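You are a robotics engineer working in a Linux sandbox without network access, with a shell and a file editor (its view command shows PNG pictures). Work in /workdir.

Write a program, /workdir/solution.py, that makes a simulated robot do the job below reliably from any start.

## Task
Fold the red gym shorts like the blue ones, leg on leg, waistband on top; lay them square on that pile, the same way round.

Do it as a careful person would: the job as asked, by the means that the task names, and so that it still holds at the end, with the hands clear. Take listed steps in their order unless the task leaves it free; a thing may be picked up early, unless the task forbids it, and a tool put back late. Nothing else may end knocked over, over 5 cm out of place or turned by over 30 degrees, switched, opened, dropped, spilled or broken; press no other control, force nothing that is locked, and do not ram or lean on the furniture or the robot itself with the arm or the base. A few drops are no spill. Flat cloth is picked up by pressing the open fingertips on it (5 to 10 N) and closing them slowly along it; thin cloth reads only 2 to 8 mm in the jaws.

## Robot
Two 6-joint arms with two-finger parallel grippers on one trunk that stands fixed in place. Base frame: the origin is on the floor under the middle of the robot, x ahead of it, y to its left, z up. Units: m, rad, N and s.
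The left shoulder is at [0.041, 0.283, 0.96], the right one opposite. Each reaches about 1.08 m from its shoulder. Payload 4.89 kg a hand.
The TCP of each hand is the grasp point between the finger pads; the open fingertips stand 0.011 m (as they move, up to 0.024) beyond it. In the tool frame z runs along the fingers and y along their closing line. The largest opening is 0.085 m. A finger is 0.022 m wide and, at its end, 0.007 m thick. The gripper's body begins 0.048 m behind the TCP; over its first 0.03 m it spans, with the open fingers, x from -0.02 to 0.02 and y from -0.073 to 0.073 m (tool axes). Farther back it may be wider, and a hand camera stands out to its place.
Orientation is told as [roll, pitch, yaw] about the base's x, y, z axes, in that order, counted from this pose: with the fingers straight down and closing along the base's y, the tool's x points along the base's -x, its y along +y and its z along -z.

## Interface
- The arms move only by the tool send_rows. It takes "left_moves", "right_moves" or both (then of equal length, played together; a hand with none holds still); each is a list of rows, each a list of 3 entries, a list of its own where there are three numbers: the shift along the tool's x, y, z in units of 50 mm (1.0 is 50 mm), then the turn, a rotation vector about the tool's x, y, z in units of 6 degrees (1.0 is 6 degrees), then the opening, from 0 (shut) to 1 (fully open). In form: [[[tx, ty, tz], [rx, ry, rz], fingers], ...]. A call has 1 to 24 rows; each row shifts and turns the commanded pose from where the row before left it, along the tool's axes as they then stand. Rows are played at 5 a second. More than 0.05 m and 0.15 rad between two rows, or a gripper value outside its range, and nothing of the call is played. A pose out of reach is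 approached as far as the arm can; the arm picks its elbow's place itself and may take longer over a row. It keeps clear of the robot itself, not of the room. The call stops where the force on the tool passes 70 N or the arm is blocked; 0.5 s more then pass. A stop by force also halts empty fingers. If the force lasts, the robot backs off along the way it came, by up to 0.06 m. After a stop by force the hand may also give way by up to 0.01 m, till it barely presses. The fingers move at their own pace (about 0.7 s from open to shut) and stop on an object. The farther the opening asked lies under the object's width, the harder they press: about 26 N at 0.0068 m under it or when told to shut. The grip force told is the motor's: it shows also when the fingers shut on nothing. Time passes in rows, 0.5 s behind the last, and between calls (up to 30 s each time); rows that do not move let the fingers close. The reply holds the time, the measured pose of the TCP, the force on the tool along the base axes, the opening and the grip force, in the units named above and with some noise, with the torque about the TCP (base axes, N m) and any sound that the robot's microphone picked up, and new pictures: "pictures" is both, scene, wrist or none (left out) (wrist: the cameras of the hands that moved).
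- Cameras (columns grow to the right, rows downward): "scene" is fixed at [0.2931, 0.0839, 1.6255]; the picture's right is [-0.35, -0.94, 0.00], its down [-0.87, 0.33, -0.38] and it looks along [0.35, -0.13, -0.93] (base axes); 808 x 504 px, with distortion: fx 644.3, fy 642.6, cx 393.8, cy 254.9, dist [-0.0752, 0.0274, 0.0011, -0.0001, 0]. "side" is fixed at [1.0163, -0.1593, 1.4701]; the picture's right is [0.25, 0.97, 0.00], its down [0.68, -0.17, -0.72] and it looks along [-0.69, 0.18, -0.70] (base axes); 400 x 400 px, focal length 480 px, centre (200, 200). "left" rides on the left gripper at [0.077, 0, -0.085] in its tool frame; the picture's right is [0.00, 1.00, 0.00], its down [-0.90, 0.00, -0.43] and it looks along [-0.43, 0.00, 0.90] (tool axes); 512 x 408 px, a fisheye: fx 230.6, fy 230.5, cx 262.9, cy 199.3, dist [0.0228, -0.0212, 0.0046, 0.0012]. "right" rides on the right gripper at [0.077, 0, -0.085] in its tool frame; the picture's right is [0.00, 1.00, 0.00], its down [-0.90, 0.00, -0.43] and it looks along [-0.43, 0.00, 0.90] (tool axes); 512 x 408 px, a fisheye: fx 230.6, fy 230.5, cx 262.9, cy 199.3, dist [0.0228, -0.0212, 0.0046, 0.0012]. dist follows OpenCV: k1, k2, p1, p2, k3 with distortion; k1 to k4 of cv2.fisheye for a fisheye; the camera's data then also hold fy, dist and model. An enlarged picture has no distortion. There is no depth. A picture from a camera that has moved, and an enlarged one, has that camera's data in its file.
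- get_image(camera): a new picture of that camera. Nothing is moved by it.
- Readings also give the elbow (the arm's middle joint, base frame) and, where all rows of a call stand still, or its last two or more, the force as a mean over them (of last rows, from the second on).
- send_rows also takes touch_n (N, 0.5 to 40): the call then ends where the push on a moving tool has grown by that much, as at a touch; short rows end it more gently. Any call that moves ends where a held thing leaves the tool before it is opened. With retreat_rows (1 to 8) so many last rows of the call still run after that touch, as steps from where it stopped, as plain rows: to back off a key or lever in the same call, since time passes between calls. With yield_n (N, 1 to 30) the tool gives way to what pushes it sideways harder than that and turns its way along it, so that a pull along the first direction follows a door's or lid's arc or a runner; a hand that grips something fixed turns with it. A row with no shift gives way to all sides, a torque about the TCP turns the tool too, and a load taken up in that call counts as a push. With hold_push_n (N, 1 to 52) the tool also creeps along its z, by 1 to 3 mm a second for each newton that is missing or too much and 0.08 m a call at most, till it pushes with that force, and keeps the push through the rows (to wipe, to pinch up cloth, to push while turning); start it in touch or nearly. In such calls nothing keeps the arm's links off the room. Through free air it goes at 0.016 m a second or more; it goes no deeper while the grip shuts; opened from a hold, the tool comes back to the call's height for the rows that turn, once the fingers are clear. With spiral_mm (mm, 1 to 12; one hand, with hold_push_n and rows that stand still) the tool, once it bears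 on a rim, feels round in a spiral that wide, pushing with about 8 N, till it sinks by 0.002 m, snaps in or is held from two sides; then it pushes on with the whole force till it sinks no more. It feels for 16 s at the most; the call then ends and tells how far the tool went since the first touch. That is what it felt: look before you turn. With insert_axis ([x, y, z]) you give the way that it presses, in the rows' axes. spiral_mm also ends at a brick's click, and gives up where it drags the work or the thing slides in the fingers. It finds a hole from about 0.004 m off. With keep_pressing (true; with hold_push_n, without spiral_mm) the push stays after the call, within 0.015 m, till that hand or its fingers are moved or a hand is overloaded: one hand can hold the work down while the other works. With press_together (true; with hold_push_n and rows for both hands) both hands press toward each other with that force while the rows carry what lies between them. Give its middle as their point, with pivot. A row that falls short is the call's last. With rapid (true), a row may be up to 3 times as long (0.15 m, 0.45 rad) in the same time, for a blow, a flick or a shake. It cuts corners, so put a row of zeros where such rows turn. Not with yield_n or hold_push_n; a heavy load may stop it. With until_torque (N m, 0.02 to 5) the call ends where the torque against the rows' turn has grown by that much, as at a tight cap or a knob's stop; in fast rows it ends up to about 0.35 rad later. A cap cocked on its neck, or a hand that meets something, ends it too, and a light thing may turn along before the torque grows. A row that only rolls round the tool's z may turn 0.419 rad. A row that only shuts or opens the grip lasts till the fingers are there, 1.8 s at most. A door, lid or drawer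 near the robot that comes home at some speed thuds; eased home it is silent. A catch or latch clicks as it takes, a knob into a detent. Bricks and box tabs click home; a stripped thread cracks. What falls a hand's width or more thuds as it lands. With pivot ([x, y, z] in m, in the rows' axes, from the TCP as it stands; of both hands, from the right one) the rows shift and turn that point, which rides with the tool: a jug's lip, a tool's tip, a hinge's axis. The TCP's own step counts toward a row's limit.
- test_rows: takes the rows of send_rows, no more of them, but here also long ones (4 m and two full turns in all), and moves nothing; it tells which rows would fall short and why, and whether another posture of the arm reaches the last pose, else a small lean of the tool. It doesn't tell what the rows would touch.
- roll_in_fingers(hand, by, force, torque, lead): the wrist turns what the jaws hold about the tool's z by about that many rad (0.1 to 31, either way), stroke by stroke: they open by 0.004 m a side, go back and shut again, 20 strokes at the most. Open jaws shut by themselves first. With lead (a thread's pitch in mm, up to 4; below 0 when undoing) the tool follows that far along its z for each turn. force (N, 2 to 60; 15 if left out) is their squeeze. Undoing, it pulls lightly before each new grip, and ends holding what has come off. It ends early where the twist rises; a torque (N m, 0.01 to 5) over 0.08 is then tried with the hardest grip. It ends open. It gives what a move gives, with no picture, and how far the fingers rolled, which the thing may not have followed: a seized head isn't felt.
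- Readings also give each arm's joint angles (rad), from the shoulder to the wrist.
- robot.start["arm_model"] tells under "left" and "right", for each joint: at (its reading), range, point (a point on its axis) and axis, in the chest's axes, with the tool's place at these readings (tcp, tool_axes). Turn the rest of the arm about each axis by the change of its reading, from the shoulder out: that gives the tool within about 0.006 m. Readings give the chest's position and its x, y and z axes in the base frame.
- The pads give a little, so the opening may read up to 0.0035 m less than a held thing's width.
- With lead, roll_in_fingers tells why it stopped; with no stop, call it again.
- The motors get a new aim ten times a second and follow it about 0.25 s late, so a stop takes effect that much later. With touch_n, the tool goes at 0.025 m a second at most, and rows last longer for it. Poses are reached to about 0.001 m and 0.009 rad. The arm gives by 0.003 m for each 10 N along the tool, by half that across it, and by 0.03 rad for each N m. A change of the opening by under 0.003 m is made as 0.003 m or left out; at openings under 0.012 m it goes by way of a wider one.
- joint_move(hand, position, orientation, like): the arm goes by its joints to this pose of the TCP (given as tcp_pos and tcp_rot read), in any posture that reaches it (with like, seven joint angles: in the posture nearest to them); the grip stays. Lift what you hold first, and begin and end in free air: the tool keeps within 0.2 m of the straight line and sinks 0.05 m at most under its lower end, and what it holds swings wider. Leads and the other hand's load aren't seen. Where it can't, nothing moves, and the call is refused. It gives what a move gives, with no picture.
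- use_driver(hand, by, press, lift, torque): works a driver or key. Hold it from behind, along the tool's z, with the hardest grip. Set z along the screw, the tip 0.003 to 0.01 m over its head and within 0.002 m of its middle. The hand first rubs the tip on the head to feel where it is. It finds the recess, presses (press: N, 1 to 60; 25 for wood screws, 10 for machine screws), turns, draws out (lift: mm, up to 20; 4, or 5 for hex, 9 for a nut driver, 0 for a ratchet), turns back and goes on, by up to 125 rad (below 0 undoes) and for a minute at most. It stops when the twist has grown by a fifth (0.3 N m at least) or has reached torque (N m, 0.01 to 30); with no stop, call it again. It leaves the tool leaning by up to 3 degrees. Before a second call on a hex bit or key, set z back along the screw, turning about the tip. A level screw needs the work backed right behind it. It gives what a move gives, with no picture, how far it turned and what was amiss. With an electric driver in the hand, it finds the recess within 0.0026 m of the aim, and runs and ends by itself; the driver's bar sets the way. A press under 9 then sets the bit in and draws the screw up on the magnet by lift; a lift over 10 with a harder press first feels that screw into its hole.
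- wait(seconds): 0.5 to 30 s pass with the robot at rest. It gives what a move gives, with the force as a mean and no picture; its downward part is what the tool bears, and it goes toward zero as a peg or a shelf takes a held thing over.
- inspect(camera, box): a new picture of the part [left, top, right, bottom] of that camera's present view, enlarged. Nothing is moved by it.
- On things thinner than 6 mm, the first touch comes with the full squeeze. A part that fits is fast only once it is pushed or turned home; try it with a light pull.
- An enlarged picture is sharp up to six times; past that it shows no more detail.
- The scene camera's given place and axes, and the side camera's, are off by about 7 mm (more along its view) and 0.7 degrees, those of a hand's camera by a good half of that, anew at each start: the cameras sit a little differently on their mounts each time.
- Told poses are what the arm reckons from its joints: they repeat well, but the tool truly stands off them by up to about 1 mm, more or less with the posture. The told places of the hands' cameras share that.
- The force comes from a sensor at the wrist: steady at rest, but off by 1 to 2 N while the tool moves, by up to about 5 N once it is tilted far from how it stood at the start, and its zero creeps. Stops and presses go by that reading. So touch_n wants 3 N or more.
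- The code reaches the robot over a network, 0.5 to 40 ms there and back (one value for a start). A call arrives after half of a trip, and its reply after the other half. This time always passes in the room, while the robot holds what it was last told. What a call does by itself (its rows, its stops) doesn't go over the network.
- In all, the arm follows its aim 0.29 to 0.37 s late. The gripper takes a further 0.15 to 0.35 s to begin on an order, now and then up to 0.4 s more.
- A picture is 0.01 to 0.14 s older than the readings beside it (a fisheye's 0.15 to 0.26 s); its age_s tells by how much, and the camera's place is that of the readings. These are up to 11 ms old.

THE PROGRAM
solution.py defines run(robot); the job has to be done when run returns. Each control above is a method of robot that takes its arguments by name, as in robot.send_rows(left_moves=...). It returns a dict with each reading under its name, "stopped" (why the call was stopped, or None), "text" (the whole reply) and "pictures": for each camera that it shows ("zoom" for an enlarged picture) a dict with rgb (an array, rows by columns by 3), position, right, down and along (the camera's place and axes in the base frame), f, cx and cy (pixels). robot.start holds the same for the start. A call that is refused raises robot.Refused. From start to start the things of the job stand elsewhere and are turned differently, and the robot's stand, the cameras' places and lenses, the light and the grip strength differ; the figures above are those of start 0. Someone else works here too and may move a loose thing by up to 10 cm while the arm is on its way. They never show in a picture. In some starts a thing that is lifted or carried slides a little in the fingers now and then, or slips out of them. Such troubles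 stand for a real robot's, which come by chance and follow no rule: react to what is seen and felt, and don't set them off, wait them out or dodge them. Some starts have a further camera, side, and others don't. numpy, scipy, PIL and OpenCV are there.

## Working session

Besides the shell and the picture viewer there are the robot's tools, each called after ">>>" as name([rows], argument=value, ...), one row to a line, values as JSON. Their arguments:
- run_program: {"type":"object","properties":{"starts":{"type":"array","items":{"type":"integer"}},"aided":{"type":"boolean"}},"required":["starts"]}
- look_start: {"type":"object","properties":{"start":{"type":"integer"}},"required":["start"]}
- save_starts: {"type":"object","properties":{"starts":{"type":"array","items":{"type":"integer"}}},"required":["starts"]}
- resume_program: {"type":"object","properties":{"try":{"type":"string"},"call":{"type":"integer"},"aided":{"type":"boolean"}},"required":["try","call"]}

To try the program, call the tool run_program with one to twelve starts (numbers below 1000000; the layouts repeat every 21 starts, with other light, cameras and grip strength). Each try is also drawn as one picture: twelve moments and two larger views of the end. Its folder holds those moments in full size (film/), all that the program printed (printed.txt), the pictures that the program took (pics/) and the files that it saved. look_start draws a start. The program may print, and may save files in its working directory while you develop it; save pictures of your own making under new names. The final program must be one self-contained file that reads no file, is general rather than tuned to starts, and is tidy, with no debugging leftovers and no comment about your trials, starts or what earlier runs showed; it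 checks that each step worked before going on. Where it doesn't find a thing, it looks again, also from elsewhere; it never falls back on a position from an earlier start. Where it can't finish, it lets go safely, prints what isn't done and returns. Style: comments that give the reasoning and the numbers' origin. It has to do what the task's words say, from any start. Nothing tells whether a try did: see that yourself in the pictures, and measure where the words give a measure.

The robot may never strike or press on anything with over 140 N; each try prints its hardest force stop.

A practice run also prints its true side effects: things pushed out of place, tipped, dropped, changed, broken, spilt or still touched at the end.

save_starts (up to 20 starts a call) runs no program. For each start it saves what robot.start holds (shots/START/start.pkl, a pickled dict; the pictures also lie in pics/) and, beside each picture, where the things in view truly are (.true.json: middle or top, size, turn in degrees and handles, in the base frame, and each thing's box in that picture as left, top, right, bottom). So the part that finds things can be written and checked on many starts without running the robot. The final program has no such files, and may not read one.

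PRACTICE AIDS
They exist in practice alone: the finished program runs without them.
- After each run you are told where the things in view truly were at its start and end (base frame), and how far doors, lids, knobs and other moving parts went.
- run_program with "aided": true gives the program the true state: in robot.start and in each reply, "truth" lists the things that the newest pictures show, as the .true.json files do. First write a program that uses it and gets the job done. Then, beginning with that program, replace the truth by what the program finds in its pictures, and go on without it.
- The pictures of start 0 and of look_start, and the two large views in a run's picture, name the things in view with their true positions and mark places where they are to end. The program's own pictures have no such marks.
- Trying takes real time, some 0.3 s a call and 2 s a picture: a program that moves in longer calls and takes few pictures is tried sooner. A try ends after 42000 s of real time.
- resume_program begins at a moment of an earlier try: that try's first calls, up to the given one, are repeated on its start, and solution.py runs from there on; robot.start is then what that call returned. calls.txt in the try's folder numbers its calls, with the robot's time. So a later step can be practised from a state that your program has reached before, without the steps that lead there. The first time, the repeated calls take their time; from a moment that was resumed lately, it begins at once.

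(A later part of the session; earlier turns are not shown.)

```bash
        tail, end = places[:, :2], placed((length, 0), places)
        cost = lack(bench.room(placed([(0, 0), (0.15, 0), (0.3, 0)], places)), 0.2).sum(1)
        cost += lack(bench.room(end), 0.18 if taker == holder else 0.1)
        cost += 20 * (lack(bench.spare(holder, tail, HANG, 1.0), 0.03) + lack(bench.spare(holder, end, 0.3), 0.03))
        cost += 5 * lack(bench.spare(taker, placed([(0, 0), (0.15, 0)], places)), 0.13).sum(1)
        cost += 0.001 * norm(tail - bench.body.pose(holder)[:2])
        cost += sum(lack(SIDE[holder] * point[:, 1], -0.15) for point in (tail, end))  # clear of the resting arm
        if taker != holder:
            cost += 0.1 * lack(SIDE[holder] * np.sin(places[:, 2]), 0.5)
        return places[np.argmin(cost)]

    def spread(self, span, shape, later, pushed=None):
        """Where two hands that far apart lay the cloth down (moving along x, up to the origin), the
        sign of y on which the left hand is, and the cost."""
        ends = np.array([(0, span / 2), (0, -span / 2)])
        stops = [(ends - [LENGTH + DRAG, 0], LENGTH, 1.0), (ends, 0, 0.55)]

        def cost(places, roughly):
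            hanging = self.bench.off_tray(placed([(-LENGTH - DRAG, y) for y in (-0.25, 0, 0.25)], places), pushed)
            return (self.lying_cost(shape, places, pushed) + 4 * lack(hanging.min(1), 0.0)
                    + self.grip_costs(places, stops, roughly).min(0) + later(places, roughly))

        place, least = self.best(self.places(3, 48), cost)
        print("spread plan", place.round(3), round(least, 4), "room", self.bench.room(placed(shape, place), pushed).min().round(3))  # DEV
        return place, (1, -1)[np.argmin(self.grip_costs(place[None], stops))], least

    def by_corners(self):
        def later(places, roughly):
            return self.grip_costs(places, [([(-0.38, WAIST), (-0.38, -WAIST)], 0, 0.0)], roughly).min(0)

        return self.spread(0.58, UPSIDE_DOWN, later)

    def by_waist(self, pushed=None):
        mirror = [1, self.bench.side]
        lay_at = self.tray_for_laying(0.0)

        def later(places, roughly):
            fold = [(SEAM_GRIPS * mirror * [1, -1], 0, 0.5), ((SEAM_GRIPS - [0, 0.04]) * mirror, 0, 0.5)]
            # What is amiss for the last step costs no more than sliding the halved shorts does.
            last = np.minimum(self.cross_cost(places, lay_at, lay_at, roughly), 0.003)
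            askew = np.abs(wrap(places[:, 2] - self.bench.pile[2]))
            return self.grip_costs(places, fold, roughly).min(0) + last + 0.1 * lack(2.0, askew)

        return self.spread(2 * WAIST - 0.03, OPEN, later, pushed)

    def tray_stops(self):
        """How far the tray may be pushed either way: on the table, and with a hand still able to get behind it."""
        bench, stops = self.bench, []
        for pushed in np.arange(-32, 33, 2) / 100:
            place = np.r_[bench.tray_middle(pushed), bench.pile[2]]
            behind = placed((0, np.sign(pushed) * (TRAY[1] + 0.05)), place)
            ends = placed([(x, np.sign(pushed) * TRAY[1]) for x in (-0.11, 0.11)], place)
            if pushed == 0 or min(bench.on_table(ends).min(), bench.spare(bench.nearest_hand(behind), behind, HOVER, 0.1)) > 0:
                stops.append(pushed)
        return np.array(stops)

    def tray_aside(self, cloth):
        """Where the tray stands while the shorts are opened: where it is, unless that cramps the work."""
        stops = self.tray_stops()
        far = stops[np.argmax([self.bench.off_tray(cloth.middle, pushed) for pushed in stops])]
        return min((0.0, far / 2, far), key=lambda pushed: self.by_waist(pushed)[2] + 0.005 * abs(pushed))

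    def cross_hands(self):
        """The hands for the cross fold's ends at the crotch and at the side seam, as the pile lies."""
        crotch, seam = placed(CROSS_GRIPS * [1, self.bench.side], self.bench.pile)
        return HANDS if abs(skew_of({"left": crotch, "right": seam}) - angle_of(crotch)) < np.pi / 2 else HANDS[::-1]

    def tray_for_laying(self, wish):
        """The tray's stop nearest to the wish at which both hands reach over the pile."""
        bench, stops = self.bench, self.tray_stops()
        piles = bench.pile + np.outer(stops - bench.pushed, np.r_[left_of(along(bench.pile[2])), 0])
        cost = 0.001 * np.abs(stops - wish)
        for hand, grip in zip(self.cross_hands(), CROSS_GRIPS * [1, bench.side]):
            for back, height, slant in ((0.02, 0.05, 0.7), (FLAP + DRAG, FLAP + 0.07, 1.0)):
                cost += lack(bench.spare(hand, placed(grip + [back, 0], piles), height, slant), 0.005)
        return stops[np.argmin(cost)]

    def cross_cost(self, places, pushed, lay_at, roughly):
        """The cost of taking the halved shorts up at these places, the tray being pushed on to lay_at first."""
        mirror = [1, self.bench.side]
        grips = self.grip_costs(places, [(CROSS_GRIPS * mirror, 0, 0.3)], roughly)[HANDS.index(self.cross_hands()[0])]
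        return grips + np.maximum(*(self.lying_cost(HALF * mirror, places, stop) for stop in (pushed, lay_at)))

    def for_laying(self, now):
        """Where to slide the halved shorts (None: they can stay) and where to push the tray."""
        bench, grips, plans = self.bench, SLIDE_GRIPS * [1, self.bench.side], []
        for lay_at in {self.tray_for_laying(0.0), self.tray_for_laying(bench.pushed)}:
            def cost(places, roughly):
                slide = sum(self.grip_costs(at, [(grips, 0, 0.6)], roughly) for at in (now[None], places)).min(0)
                way = norm(placed(grips, places) - placed(grips, now)).mean(1)
                return self.cross_cost(places, bench.pushed, lay_at, roughly) + slide + 0.005 + 0.02 * way

            plans.append((None, self.cross_cost(now[None], bench.pushed, lay_at, False)[0], lay_at))
            plans.append((*self.best(self.places(3, 48), cost), lay_at))
        print("lay plans", [(p if p is None else p.round(2), round(c, 4), a) for p, c, a in plans])  # DEV
        place, _, lay_at = min(plans, key=lambda plan: plan[1] + 0.005 * abs(plan[2]))
        return place, lay_at


# ---------------------------------------------------------------- the job

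HANG = 0.72  # the longest way through the cloth, corner to corner
PATIENCE = 1800  # seconds of the robot's time after which no further step is begun


class Job:
    """Opens the shorts out, folds them leg on leg, then folds them across in the air and lays them
    on the pile. Each step is chosen from what the last one left on the table."""

    def __init__(self, robot):
        self.bench = Bench(robot)
        self.body, self.planner = self.bench.body, Planner(self.bench)
        self.cloth = None  # the red patch as last seen
        self.state = "heap"  # or what the last step made of it: "spread", "hung", "open", "halved", "done"
        self.place = None  # where that step left it
        self.aside = 0.0
        self.setbacks = 0  # in a row

    def do(self):
        heap = self.bench.survey()
        for hand in HANDS:
            self.bench.calibrate(hand, heap.middle)
        self.bench.look_at_pile()
        self.aside = self.planner.tray_aside(self.look(heap.outline))
        while self.state != "done":
            if self.body.reading["t"] > PATIENCE:
                raise Failed("the shorts would not come out neatly folded")
            try:
                print("STEP", self.state, self.body.reading["t"])  # DEV
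                self.step()
                self.setbacks = 0
            except Setback as setback:
                print(f"Going back a step: {setback}.")
                self.setbacks += 1
                if self.setbacks > 1:
                    self.state = "heap"
                if not self.holders():
                    self.look(self.cloth.outline, 0.15)

    def step(self):
        if self.holders() or self.setbacks > 1:
            return self.shake_out()
        if self.state == "halved":
            return self.lay_on_pile()
        fit = Fit(self.cloth, OPEN)
        ends, shown = waistband(self.cloth)
        print("seen", fit.place.round(3), np.round([fit.cover, fit.mean, fit.worst, shown], 3))  # DEV
        if self.state == "open":
            return self.fold_legs(fit)
        if self.state == "hung":
            return self.smooth_out(fit)
        if shown > 0.2 and norm(ends[0] - ends[1]) > 0.26:  # more than a doubled band or a hem could show
            return self.spread_by_waist(ends)
        if self.state == "spread":
            return self.spread_by_tail()
        return self.shake_out()

    def holders(self):
        return [hand for hand in HANDS if self.body.holds(hand)]

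    def look(self, points, margin=0.05, height=0.004):
        self.cloth = self.bench.find(TopView.red, points, margin, height)
        return self.cloth

    # ---- holding and carrying

    def take(self, tries, turn=None, force=7):
        """Pinch the cloth. Each try is an opening and, for each hand, a point and a closing angle;
        only hands that have missed so far make the next try."""
        for opening, grips in tries:
            grips = {hand: grip for hand, grip in grips.items() if not self.body.holds(hand)}
            points, closing = ({hand: grip[k] for hand, grip in grips.items()} for k in (0, 1))
            if all(map(self.pinchable, points.values())):
                if self.bench.pinch(self.bench.stance(points, closing, turn), opening, force):
                    return
        holding = [hand for hand in tries[0][1] if self.body.holds(hand)]
        if holding:
            self.bench.let_go(holding)
        raise Setback("the fingers did not get hold of the cloth")

    def pinchable(self, points):
        """Whether both fingertips would stand on the table or on the pile, and not astride the tray's rim."""
        return (self.bench.on_table(points) > 0.012) & (np.abs(self.bench.off_tray(points) + 0.01) > 0.035)

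    def corner_tries(self, corners):
        """Closing along each corner's bisector, then wider, then wider and across it."""
        inward = {hand: self.cloth.inward(corner) for hand, corner in corners.items()}
        return [(opening, {hand: (corner + (opening / 2 + 0.012) * inward[hand], angle_of(inward[hand]) + turn)
                           for hand, corner in corners.items()})
                for opening, turn in ((PINCH_OPENING, 0.0), (0.06, 0.0), (0.06, np.pi / 2))]

    def carry(self, *stops, **options):
        """Move the hands that hold the cloth through these stops, and make sure they still hold it."""
        self.state, ways = "heap", {hand: [stop[hand] for stop in stops] for hand in stops[0]}
        if self.bench.clash(ways):
            raise Setback("the arms are in each other's way")
        self.body.move(ways, **options)
        if not all(self.body.holds(hand) for hand in ways):
            raise Setback("the cloth slipped out of the fingers")
        if "touch_n" not in options and not self.bench.arrived(stops[-1]):
            raise Setback("the hands did not get to their goal")

    @staticmethod
    def abreast(place, side, span, x):
        return {hand: placed((x, side * SIDE[hand] * span / 2), place) for hand in HANDS}

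    def over(self, points, height):
        """Both hands' poses over these points, turned as the line between them turns."""
        now = {hand: self.body.pose(hand) for hand in HANDS}
        turn = skew_of(points) - skew_of(now)
        return {hand: pose_at(points[hand], self.bench.top + height, now[hand][3] + turn) for hand in HANDS}

    def wrist_turns(self, start, end):
        """How far each wrist rolls while the hands carry the cloth from one pair of points to the other."""
        turn = skew_of(end) - skew_of(start)
        return {hand: turn + arm.swivel(start[hand]) - arm.swivel(end[hand]) for hand, arm in self.body.arm.items()}

    def span(self):
        return norm(self.body.pose("left")[:2] - self.body.pose("right")[:2])

    def hang(self, place, side, span, length, level=0.0):
        """Lift the cloth, which hangs that long, and bring it to where it is laid down from. The line
        between the hands turns on the way without going slack."""
        now = {hand: self.body.pose(hand)[:2] for hand in HANDS}
        end = self.abreast(place, side, span, -length - DRAG)
        stops = []
        for share in np.linspace(0, 1, 7):
            middle = (1 - share) * sum(now.values()) / 2 + share * sum(end.values()) / 2
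            half = span / 2 * along(np.pi / 2 + (1 - share) * skew_of(now) + share * skew_of(end))
            stops.append(self.over({hand: middle + SIDE[hand] * half for hand in HANDS}, level + length + 0.03))
        self.carry(*stops, settle=2)

    def lay(self, place, side, span, length, level=0.0):
        """Lay the hanging cloth down from its lower edge on: the hands go forward as far as they sink."""
        way = ((0.04 - length, length - 0.07), (-0.06, 0.035), (-0.02, 0.013))
        self.carry(*(self.over(self.abreast(place, side, span, x), level + height) for x, height in way), speed=0.2)
        self.bench.let_go(HANDS)

    # ---- opening the shorts out

    def spread(self, place, side, widest, shape):
        """Hang the cloth between both hands, pull it taut and lay it on the table."""
        self.hang(place, side, self.span(), LENGTH)
        # 7 N is nearly three times the shorts' weight: enough to straighten the edge between the hands.
        self.carry(self.over(self.abreast(place, side, max(widest, self.span()), -LENGTH - DRAG), LENGTH + 0.03), touch_n=7)
        print("span", self.span())  # DEV
        self.lay(place, side, self.span() - 0.004, LENGTH)
        self.look(placed(shape, place))
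        self.place = place

    def loose_corners(self, hand):
        """The cloth's corners that this hand can pinch, sharpest first."""
        corners = [point for point, _ in self.cloth.corners(widest=3.1)
                   if self.pinchable(point + 0.032 * self.cloth.inward(point)) and self.bench.spare(hand, point) > -0.02]
        if not corners:
            raise Setback("no corner of the shorts is within reach")
        return np.array(corners)

    def trail(self, holder, taker):
        """Hang the cloth from one hand and draw it out on the table, so that the corner that hung
        lowest lies bare at the far end; the taker pinches that corner."""
        bench, length = self.bench, 0.46
        place, start = self.planner.trail(holder, taker, length), self.body.pose(holder)
        tail, end = place[:2], placed((length, 0), place)
        if not bench.arrived({OTHER[holder]: bench.rest(OTHER[holder])}):
            bench.travel({OTHER[holder]: bench.rest(OTHER[holder])})
        up = pose_at(start, max(start[2], bench.top + 0.3), start[3])
        self.carry({holder: up}, {holder: pose_at(tail, bench.top + HANG, start[3])}, settle=2)
        heights = (0.3, HOVER) if taker == holder else (0.3,)
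        self.carry(*({holder: pose_at(end, bench.top + height, start[3])} for height in heights))
        if taker == holder:
            bench.let_go([holder])
        view = bench.view(placed([(0, 0), (0.2, 0)], place), 0.14)
        tip = Patch(view, view.red())
        if tip.area < 0.005:
            raise Setback("the shorts' loose end is not to be seen")
        self.cloth = tip
        corners = self.loose_corners(taker)
        self.take(self.corner_tries({taker: corners[np.argmin(unplaced(corners, place)[:, 0])]}))

    def put_down(self):
        """Lower whatever is held onto the free table and let it go."""
        bench, holders = self.bench, self.holders()
        if not holders:
            return
        hand = max(holders, key=self.body.width)
        bench.let_go([OTHER[hand]])
        bench.travel({OTHER[hand]: bench.rest(OTHER[hand])})
        start, spot = self.body.pose(hand), self.planner.trail(hand, hand, 0.0)[:2]
        self.body.move({hand: [pose_at(spot, bench.top + height, start[3]) for height in (0.5, HOVER)]})
        bench.let_go([hand])
        self.look(spot, 0.35)

    def shake_out(self):
        """Whatever point the shorts hang from, a corner hangs lowest. Taking the lowest point twice
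        gives two far corners, between which the shorts fall open."""
        if len(self.holders()) == 2 or self.setbacks > 1:
            self.put_down()
        if self.holders():
            hand = self.holders()[0]
            self.bench.let_go([OTHER[hand]])
        else:
            if abs(self.bench.pushed - self.aside) > 0.03 and self.setbacks < 2:
                self.move_tray(self.aside)
            hand = self.bench.nearest_hand(self.cloth.middle)
            corners = self.loose_corners(hand)
            self.take(self.corner_tries({hand: corners[self.setbacks % len(corners)]}))
            self.trail(hand, hand)
        self.trail(hand, OTHER[hand])
        self.spread(*self.planner.by_corners()[:2], 0.66, UPSIDE_DOWN)
        self.state = "spread"

    def spread_by_corners(self, one, other):
        hands, room = self.bench.share(one, other)
        if room < -0.01:
            return self.shake_out()
        place, side, _ = self.planner.by_corners()
        corners = dict(zip(hands, (one, other)))
        self.take(self.corner_tries(corners), self.wrist_turns(corners, self.abreast(place, side, 0.58, 0)))
        self.spread(place, side, 0.66, UPSIDE_DOWN)
        self.state = "spread"

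    def spread_by_tail(self):
        """Shorts that were held by a waist corner and a hem corner trail the other hem corner, nearer
        to the waist. That one and the farther held corner are the two hems, below which the waist hangs free."""
        outline = self.cloth.outline
        own = unplaced(outline, self.place)
        tail = outline[np.argmin(own[:, 0])]
        held = [outline[np.argmax(own @ (0.5, side))] for side in (1, -1)]
        self.spread_by_corners(tail, max(held, key=lambda corner: norm(corner - tail)))

    def spread_by_waist(self, ends):
        hands, room = self.bench.share(*ends)
        if room < -0.01:
            return self.shake_out()
        place, side, _ = self.planner.by_waist()
        corners, band = dict(zip(hands, ends)), unit(ends[1] - ends[0])
        down = left_of(band)  # the outline runs anticlockwise
        # Closing across the band pleats it lengthwise, which springs open again and leaves the corners square.
        tries = [(opening, {hand: (end + inset * way * band + (opening / 2 + 0.005) * down, angle_of(down))
                            for hand, end, way in zip(hands, ends, (1, -1))})
                 for opening, inset in ((0.036, 0.015), (0.05, 0.022), (0.06, 0.035))]
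        self.take(tries, self.wrist_turns(corners, self.abreast(place, side, 2 * WAIST, 0)))
        print("flipped", (hands[0] == "left") == (side > 0))  # DEV
        self.spread(place, side, 2 * WAIST, OPEN)
        self.state = "hung"

    def smooth(self, fit, centre, within, strokes):
        """Hold the cloth down at the centre and stroke outward wherever it falls short of its shape."""
        bench, rim = self.bench, np.vstack([fit.shape, resampled(fit.shape, 0.01)])
        tried = np.where(norm(rim - centre) > 0.16, 0, 2)
        for _ in range(strokes):
            short = -self.cloth.inside(fit.at(rim))
            k = np.argmax(np.where(tried < 2, short - 0.01 * tried, -1))
            if short[k] - 0.01 * tried[k] < within or tried[k] > 1:
                break
            tried += norm(rim - rim[k]) < 0.06
            pin, way, reach = fit.at(centre), fit.way(rim[k] - centre), norm(rim[k] - centre)
            # A flap that is turned over has its edge twice as far in as the cloth falls short.
            line = pin + np.linspace(max(reach - 2 * short[k] - 0.04, 0.12), reach, 20)[:, None] * way
            line = line[bench.room(line) > 0.025]
            print("stroke", rim[k].round(2), short[k].round(3), len(line))  # DEV
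            if len(line) < 5:
                continue
            (holder, stroker), _ = bench.share(pin, line[-1])
            paths = {hand: [pose_at(point, bench.top, self.body.wound(hand, pin, angle_of(way), np.pi)) for point in points]
                     for hand, points in ((holder, [pin]), (stroker, line[[0, -1]]))}
            bench.rub(paths, 3.5)
            fit = Fit(self.look(fit.at(fit.shape)), fit.shape, fit.place)
            print("seen", fit.place.round(3), np.round([fit.cover, fit.mean, fit.worst], 3))  # DEV
        return fit

    def smooth_out(self, fit):
        """Smooth the shorts that were laid by their waist, or else hang them by their hems once more."""
        if fit.mean < 0.024:
            fit = self.smooth(fit, np.array([-0.22, 0.0]), 0.02, 5)
        if fit.worst < 0.04:
            self.state = "open"
            return
        own = unplaced(self.cloth.outline, self.place)
        self.spread_by_corners(*(self.cloth.outline[np.argmax(own @ (-1, side))] for side in (1, -1)))

    # ---- folding

    def fold_legs(self, fit):
        """Carry one side seam over onto the other. The hands rise and sink as far as they go across,
        so the cloth hangs plumb from them and the lower leg is not pulled along."""
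        bench, mirror = self.bench, np.array([1, self.bench.side])
        over = fit.way((0, bench.side))
        edges = [fit.edge(grip * mirror * [1, -1], (0, -bench.side)) for grip in SEAM_GRIPS]
        stops = [(SEAM_GRIPS * mirror * [1, flip], 0, 0.6) for flip in (-1, 0.85)]
        hands = (HANDS, HANDS[::-1])[np.argmin(self.planner.grip_costs(fit.place[None], stops))]
        tries = [(opening, {hand: (edge + inset * over, fit.place[2] + closing) for hand, edge in zip(hands, edges)})
                 for opening, inset, closing in FOLD_TRIES]
        self.take(tries)
        stops = [{} for _ in range(4)]
        for hand in hands:
            start = self.body.pose(hand)
            width = (fit.place[:2] - start[:2]) @ over
            for stop, (across, height, lean) in zip(stops, ((0.5 * width, 0.62 * width, 0.0), (width, width, 0.3),
                                                            (1.5 * width - 0.02, 0.55 * width, 0.6), (2 * width - 0.03, 0.022, 0.7))):
                stop[hand] = pose_at(start[:2] + across * over, bench.top + height, start[3], -lean * over)
        self.carry(*stops, speed=0.2)
        bench.let_go(HANDS)
        half = Fit(self.look(fit.at(HALF * mirror)), HALF * mirror, fit.place)
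        print("seen half", half.place.round(3), np.round([half.cover, half.mean, half.worst], 3))  # DEV
        half = self.smooth(half, np.array([-0.22, 0.04]) * mirror, 0.02, 3)
        if half.worst > 0.05:
            raise Setback("the legs do not lie on each other")
        self.state, self.place = "halved", half.place

    def slide(self, start, end):
        """Slide the halved shorts over the table as they lie: the fingertips grip cloth better than the table does."""
        grips = SLIDE_GRIPS * [1, self.bench.side]
        end = np.r_[end[:2], start[2] + wrap(end[2] - start[2])]
        places = np.linspace(start, end, 6)
        hands = (HANDS, HANDS[::-1])[np.argmin(self.planner.grip_costs(places, [(grips, 0, 0.6)]).sum(1))]
        paths = {}
        for hand, grip in zip(hands, grips):
            yaw = self.body.wound(hand, placed(grip, places[3]), places[3, 2], np.pi) - places[3, 2]
            paths[hand] = [pose_at(placed(grip, place), self.bench.top, yaw + place[2]) for place in places]
        self.bench.rub(paths, 5)
        self.place = Fit(self.look(placed(HALF * [1, self.bench.side], end)), HALF * [1, self.bench.side], end).place

    def move_tray(self, pushed):
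        """Push the tray, and see by what lies on it how far it went."""
        bench = self.bench
        covered = bench.off_tray(self.cloth.middle) < 0
        if not covered:
            bench.look_at_pile()
        pile, before, cloth = bench.pile, bench.pushed, self.cloth
        bench.push_tray(pushed)
        if covered:
            self.look(cloth.outline + (bench.pile - pile)[:2], height=PILE_HEIGHT + 0.006)
            bench.pile = pile + np.r_[self.cloth.middle - cloth.middle, 0]
        else:
            bench.look_at_pile()
            self.look(cloth.outline)
        bench.pushed = before + unplaced(bench.pile[:2], pile)[1]

    def lay_on_pile(self):
        """Lift the halved shorts by both ends of the cross fold, so that they fold by their own weight,
        and lay them on the pile with the legs leading: those end underneath, the waistband on top."""
        bench, mirror = self.bench, np.array([1, self.bench.side])
        place, lay_at = self.planner.for_laying(self.place)
        if place is not None:
            self.slide(self.place, place)
        if abs(lay_at - bench.pushed) > 0.015:
            self.move_tray(lay_at)
        else:
            bench.look_at_pile()
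        half = Fit(self.cloth, HALF * mirror, self.place)
        # The fold's bend takes up about 8 mm of each flap.
        x = unplaced(half.edge((0, bench.side * WAIST / 2), (1, 0)), half.place)[0] - FLAP - 0.008
        outward, up = half.way((0, bench.side)), half.way((1, 0))
        crotch = half.edge((x + 0.03, 0), (0, -bench.side)) - 0.03 * up
        seam = half.edge((x, bench.side * HIP), (0, bench.side))
        hands = self.planner.cross_hands()
        tries = [(opening, {hand: (edge + inset * way * outward, half.place[2])
                            for hand, edge, way in zip(hands, (crotch, seam), (1, -1))})
                 for opening, inset in ((0.045, 0.02), (0.06, 0.03))]
        place = np.r_[placed((-FLAP, bench.side * HIP / 2), bench.pile), bench.pile[2] + np.pi]
        side = bench.side * SIDE[hands[0]]
        self.take(tries, self.wrist_turns(dict(zip(hands, (crotch, seam))), self.abreast(place, side, HIP, 0)), force=10)
        span = self.span() + 0.006
        self.hang(place, side, span, FLAP, PILE_HEIGHT)
        self.lay(place, side, span, FLAP, PILE_HEIGHT)
        self.look(placed(FOLDED * mirror, bench.pile), height=PILE_HEIGHT + 0.006)
        own = unplaced(self.cloth.outline, bench.pile) * mirror
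        fit = Fit(self.cloth, FOLDED * mirror, bench.pile)
        print("RES final edges", (own.min(0) - FOLDED.min(0)).round(3), (own.max(0) - FOLDED.max(0)).round(3), "size", np.ptp(own, axis=0).round(3), (fit.place - bench.pile).round(3), np.round([fit.cover, fit.mean, fit.worst], 3))  # DEV
        self.state = "done"

    def tidy_up(self):
        """Leave the hands empty and clear, and the tray where it stood."""
        for _ in range(3):
            try:
                self.put_down()
                if abs(self.bench.pushed) > 0.015:
                    self.move_tray(0.0)
            except (Setback, Failed) as trouble:
                print(f"While tidying up: {trouble}.")
        self.body.opening.update(dict.fromkeys(HANDS, FULL_OPENING))
        self.bench.travel({hand: self.bench.rest(hand) for hand in HANDS})


FOLD_TRIES = ((0.034, 0.014, 0.0), (0.05, 0.022, 0.0))
E
cat > dev/e6.py <<'E'

FAKE='fk' in os.getcwd()
ORDER=[0,1,2,5,7,8,9,10,13,14,17,19]
PATIENCE=400
def main(robot):
    global FOLD_TRIES
    v=(ORDER.index(START) if START in ORDER else 0)%3;print('variant',v)
    FOLD_TRIES=[FOLD_TRIES,((0.032,0.018,np.pi/2),(0.045,0.026,np.pi/2)),((0.04,0.012,np.pi/2),(0.04,0.022,np.pi/2))][v]
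    j=Job(robot);robot.r.job=j
    try: j.do()
    except Failed as e: print('FAILED',e)
    j.tidy_up()
    pickle.dump(dict(mount=j.bench.mount_error,pile=j.bench.pile,top=j.bench.top,table=j.bench.table),open('my/bench.pkl','wb'))
E
sed -i 's/;robot.r.job=j//' dev/e6.py
cat > build.sh <<'E'
#!/bin/sh
cat src/a_base.py src/b2_pattern.py src/b_bench.py src/c_open.py dev/rec.py dev/$1.py > solution.py
E
cat > dev/fake.py <<'E'
"""Kinematic stand-in for the robot: the cloth is drawn wherever the program expects it. Catches crashes and bad rows."""
import pickle,numpy as np,cv2,sys,os,time,traceback
from scipy.spatial.transform import Rotation as Ro
M=pickle.load(open('/workdir/dev/maps.pkl','rb'))
class Fake:
    class Refused(Exception):pass
    def __init__(s,i,G):
        s.G=G;S=pickle.load(open('/workdir/runs/009_start10/my/start.pkl','rb'));s.start=dict(S);s.m=M[i]
        s.grid=G['Grid']((0.8,0),(0.8,1.5),0.002);s.red=s.m['heap'];s.band=None;s.blue=s.m['goal'].copy();s.redz=0.754
        s.p={h:np.array(S[h+'_tcp_pos']) for h in G['HANDS']};s.R={h:Ro.from_euler('xyz',S[h+'_tcp_rot']).as_matrix()@G['FINGERS_DOWN'] for h in s.p}
        s.w={h:0.085 for h in s.p};s.t=0;s.n=0
        s.cam={h:{k:((S['pictures'][h][k]-(s.p[h] if k=='position' else 0))@s.R[h]) for k in('position','right','down','along')} for h in s.p}
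        s.body=G['Body'](s);J,B=G['Job'],G['Bench']
        for C,n in ((J,'look'),(B,'push_tray')):
            if not hasattr(C,'_'+n): setattr(C,'_'+n,getattr(C,n))
        def look(j,points,margin=0.05,height=0.004):
            P=np.array(points)
            if P.ndim==2 and (len(P)<30 or height>0.01):
                s.red=P;s.redz=0.75+height;s.band=None
                if len(P)==4:
                    s.n+=1
                    if s.n==1: s.red=np.array([P[0],P[1],P[2]*.6+P[3]*.4])
                    else: s.band=P[2:]+0.04*G['unit'](P[0]+P[1]-P[2]-P[3])
            return J._look(j,points,margin,height)
        def push(b,pushed):
            old=b.pile.copy();B._push_tray(b,pushed);s.blue+=b.pile-old;print('push',round(pushed,3),'cloth off tray',b.off_tray(s.red).min().round(3))
        J.look=look;B.push_tray=push
    def reply(s,st=None,pics={}):
        o=dict(stopped=st,text='t:',t=round(s.t,1),pictures=pics,truth=s.start['truth'])
        for h in s.p:
            o[h+'_tcp_pos']=s.p[h].round(4).tolist();o[h+'_tcp_rot']=Ro.from_matrix(s.R[h]@s.G['FINGERS_DOWN']).as_euler('xyz').round(3).tolist()
            o[h+'_grip_width']=round(s.w[h],4);o[h+'_contact_force']=[0,0,0]
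        return o
    def send_rows(s,**k):
        hs=[h for h in s.p if h+'_moves' in k];n=len(k[hs[0]+'_moves']);assert 1<=n<=24 and all(len(k[h+'_moves'])==n for h in hs)
        m=3 if k.get('rapid') else 1;s.t+=0.5+n/5;worst=1;gap=1;low=1
        assert not(k.get('rapid') and k.get('hold_push_n'))
        for i in range(n):
            for h in hs:
                t,r,g=k[h+'_moves'][i];t=np.array(t)*.05;r=np.radians(r)*6
                assert np.linalg.norm(t)<=.05*m and np.linalg.norm(r)<=.15*m and 0<=g<=1,(t,r,g)
                s.p[h]=s.p[h]+s.R[h]@t;s.R[h]=s.R[h]@Ro.from_rotvec(r).as_matrix();s.w[h]=max(g*.085,.0045)
                if k.get('touch_n')==5 and s.p[h][2]<0.772: s.p[h][2]=0.772;return s.reply('touch')
            s.body.reading=s.reply();P={h:s.body.pose(h) for h in s.p}
            low=min(low,*[min(P[h][2]+s.G['shorter'](s.w[h]),(s.body.arm[h].balls(P[h])[:,2]-s.G['Arm'].RADII)[[9,11,12,13]].min())-0.75 for h in hs])
            worst=min(worst,*[s.body.arm[h].slack(P[h]) for h in hs]);gap=min(gap,s.body.gap(**P))
        st='>'.join(x.name for x in traceback.extract_stack() if x.filename.endswith('solution.py') and x.name not in('run','send','move','main','do','step','f'))
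        if worst<-0.006 or gap<0.03 or low<0: print('WARN slack %.3f gap %.3f low %.3f'%(worst,gap,low),st)
        if st.endswith('pinch') and k.get('hold_push_n'):
            q=[(round(float(np.linalg.norm(P[h][4:])),2),round(float(s.R[h][2,1]),2)) for h in hs]
            if max(a for a,b in q)>0.3 or max(abs(b) for a,b in q)>0.03: print('slant,unlevel',q,st)
        return s.reply()
    def get_image(s,camera):
        if camera not in s.p: return s.reply()
        h=camera;c=dict(s.start['pictures'][h]);G=s.G
        for k,v in s.cam[h].items(): c[k]=s.R[h]@v+(s.p[h] if k=='position' else 0)
        v,u=np.indices((408,512));x=(u-c['cx'])/c['f'];y=(v-c['cy'])/c['fy'];td=np.hypot(x,y)+1e-9;th=td.copy();k=c['dist']
        for _ in range(4): a=th*th;th=td/(1+a*(k[0]+a*(k[1]+a*(k[2]+a*k[3]))))
        d=(np.sin(th)*x/td)[...,None]*c['right']+(np.sin(th)*y/td)[...,None]*c['down']+np.cos(th)[...,None]*c['along']
        im=np.full((408,512,3),110,np.uint8)
        L=[(s.m['table'],.75,(225,190,130)),(G['placed'](G['FOLDED']*[1,-1],s.blue),.786,(45,60,105)),(s.red,s.redz,(190,65,55))]
        if s.band is not None:
            n=0.0025*G['left_of'](G['unit'](s.band[1]-s.band[0]));L.append((np.vstack([s.band+n,s.band[::-1]-n]),s.redz,(160,55,46)))
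        for poly,z,col in L:
            P=c['position'][:2]+d[...,:2]*((c['position'][2]-z)/np.maximum(-d[...,2],.01))[...,None]
            q=((P-s.grid.corner)/s.grid.cell).astype(np.float32)
            im[cv2.remap(s.grid.filled(poly).astype(np.uint8),q[...,1],q[...,0],0)>0]=col
        c['rgb']=im
        return s.reply(pics={h:c})
if __name__=='__main__':
    os.makedirs('/tmp/fk%d'%os.getpid(),exist_ok=True);os.chdir('/tmp/fk%d'%os.getpid())
    G={};exec(compile(open('/workdir/solution.py').read(),'solution.py','exec'),G)
    for i in map(int,sys.argv[1:]):
        t=time.time();G['run'](Fake(i,G));print('==',i,round(time.time()-t,1),flush=True);os.system("grep -v '^#\\|TRUE%s' log.txt; grep '^#.* t=' log.txt|tail -1|cut -c1-20"%os.environ.get('HIDE',''))
E
./build.sh e6 && python dev/fake.py 8
```

```text
== 8 16.2
variant 0
pile 1 [0.793 0.708 1.504] [np.float64(0.0093), np.float64(0.0109)]
pile 1 [0.784 0.694 1.521] [np.float64(0.0083), np.float64(0.0083)]
calibrate left [-3.41786777e-05  1.22939596e-04] 0.0009700900723798595 202
calibrate right [ 3.83475822e-05 -1.96681510e-04] 0.0009607380181876079 198
pile -1 [0.488 0.405 3.064] [np.float64(0.0077), np.float64(0.0016)]
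spread plan [ 0.75  -0.128  4.712] 0.019 room 0.012
spread plan [0.462 0.16  3.142] 0.0042 room 0.047
spread plan [0.462 0.16  3.142] 0.0042 room 0.047
STEP heap 25.9
seen [0.613 0.505 7.478] [0.176 0.111 0.298 0.   ]
pile -1 [0.488 0.404 3.066] [np.float64(0.0079), np.float64(0.0015)]
push -0.16 cloth off tray 0.295
pile -1 [0.5   0.563 3.066] [np.float64(0.0078), np.float64(0.0015)]
spread plan [0.966 0.184 0.   ] 0.0 room 0.072
span 0.66
STEP spread 98.3
seen [0.626 0.301 2.815] [0.578 0.054 0.191 0.   ]
spread plan [0.966 0.184 0.   ] 0.0 room 0.072
span 0.6600000075757576
STEP spread 121.5
seen [0.532 0.185 3.138] [0.961 0.017 0.147 0.394]
spread plan [0.462 0.16  3.142] 0.0042 room 0.047
flipped False
span 0.37607956181012253
STEP hung 142.6
seen [0.462 0.16  3.142] [0.997 0.001 0.004 0.   ]
STEP open 142.6
seen [0.462 0.16  3.142] [0.997 0.001 0.004 0.   ]
slant,unlevel [(0.4, -0.0), (0.0, 0.0)] fold_legs>take>pinch
Going back a step: the arms are in each other's way.
STEP heap 148.7
slant,unlevel [(0.55, 0.0)] shake_out>take>pinch
spread plan [0.966 0.184 0.   ] 0.0 room 0.072
span 0.66
STEP spread 224.5
seen [0.532 0.185 3.14 ] [0.961 0.017 0.148 0.396]
spread plan [0.462 0.16  3.142] 0.0042 room 0.047
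flipped False
span 0.3760793042811122
STEP hung 245.6
seen [0.462 0.16  3.142] [0.997 0.001 0.004 0.   ]
STEP open 245.6
seen [0.462 0.16  3.142] [0.997 0.001 0.004 0.   ]
slant,unlevel [(0.4, -0.0), (0.0, 0.0)] fold_legs>take>pinch
Going back a step: the arms are in each other's way.
STEP heap 251.7
slant,unlevel [(0.65, 0.0)] shake_out>take>pinch
spread plan [0.966 0.184 0.   ] 0.0 room 0.072
span 0.66
STEP spread 327.5
seen [0.531 0.182 3.149] [0.961 0.017 0.148 0.395]
spread plan [0.462 0.16  3.142] 0.0042 room 0.047
flipped False
span 0.3759674804465556
STEP hung 348.6
seen [0.462 0.16  3.142] [0.997 0.001 0.004 0.   ]
STEP open 348.6
seen [0.462 0.16  3.142] [0.997 0.001 0.004 0.   ]
slant,unlevel [(0.4, -0.0), (0.0, -0.0)] fold_legs>take>pinch
Going back a step: the arms are in each other's way.
STEP heap 354.7
slant,unlevel [(0.6, 0.0)] shake_out>take>pinch
spread plan [0.966 0.184 0.   ] 0.0 room 0.072
span 0.6600000075757576
FAILED the shorts would not come out neatly folded
pile -1 [0.5   0.563 3.067] [np.float64(0.0078), np.float64(0.0015)]
push 0.0 cloth off tray -0.01
pile -1 [0.489 0.406 3.077] [np.float64(0.0107), np.float64(0.0075)]
#230 t=448.6 w=16 ti
```

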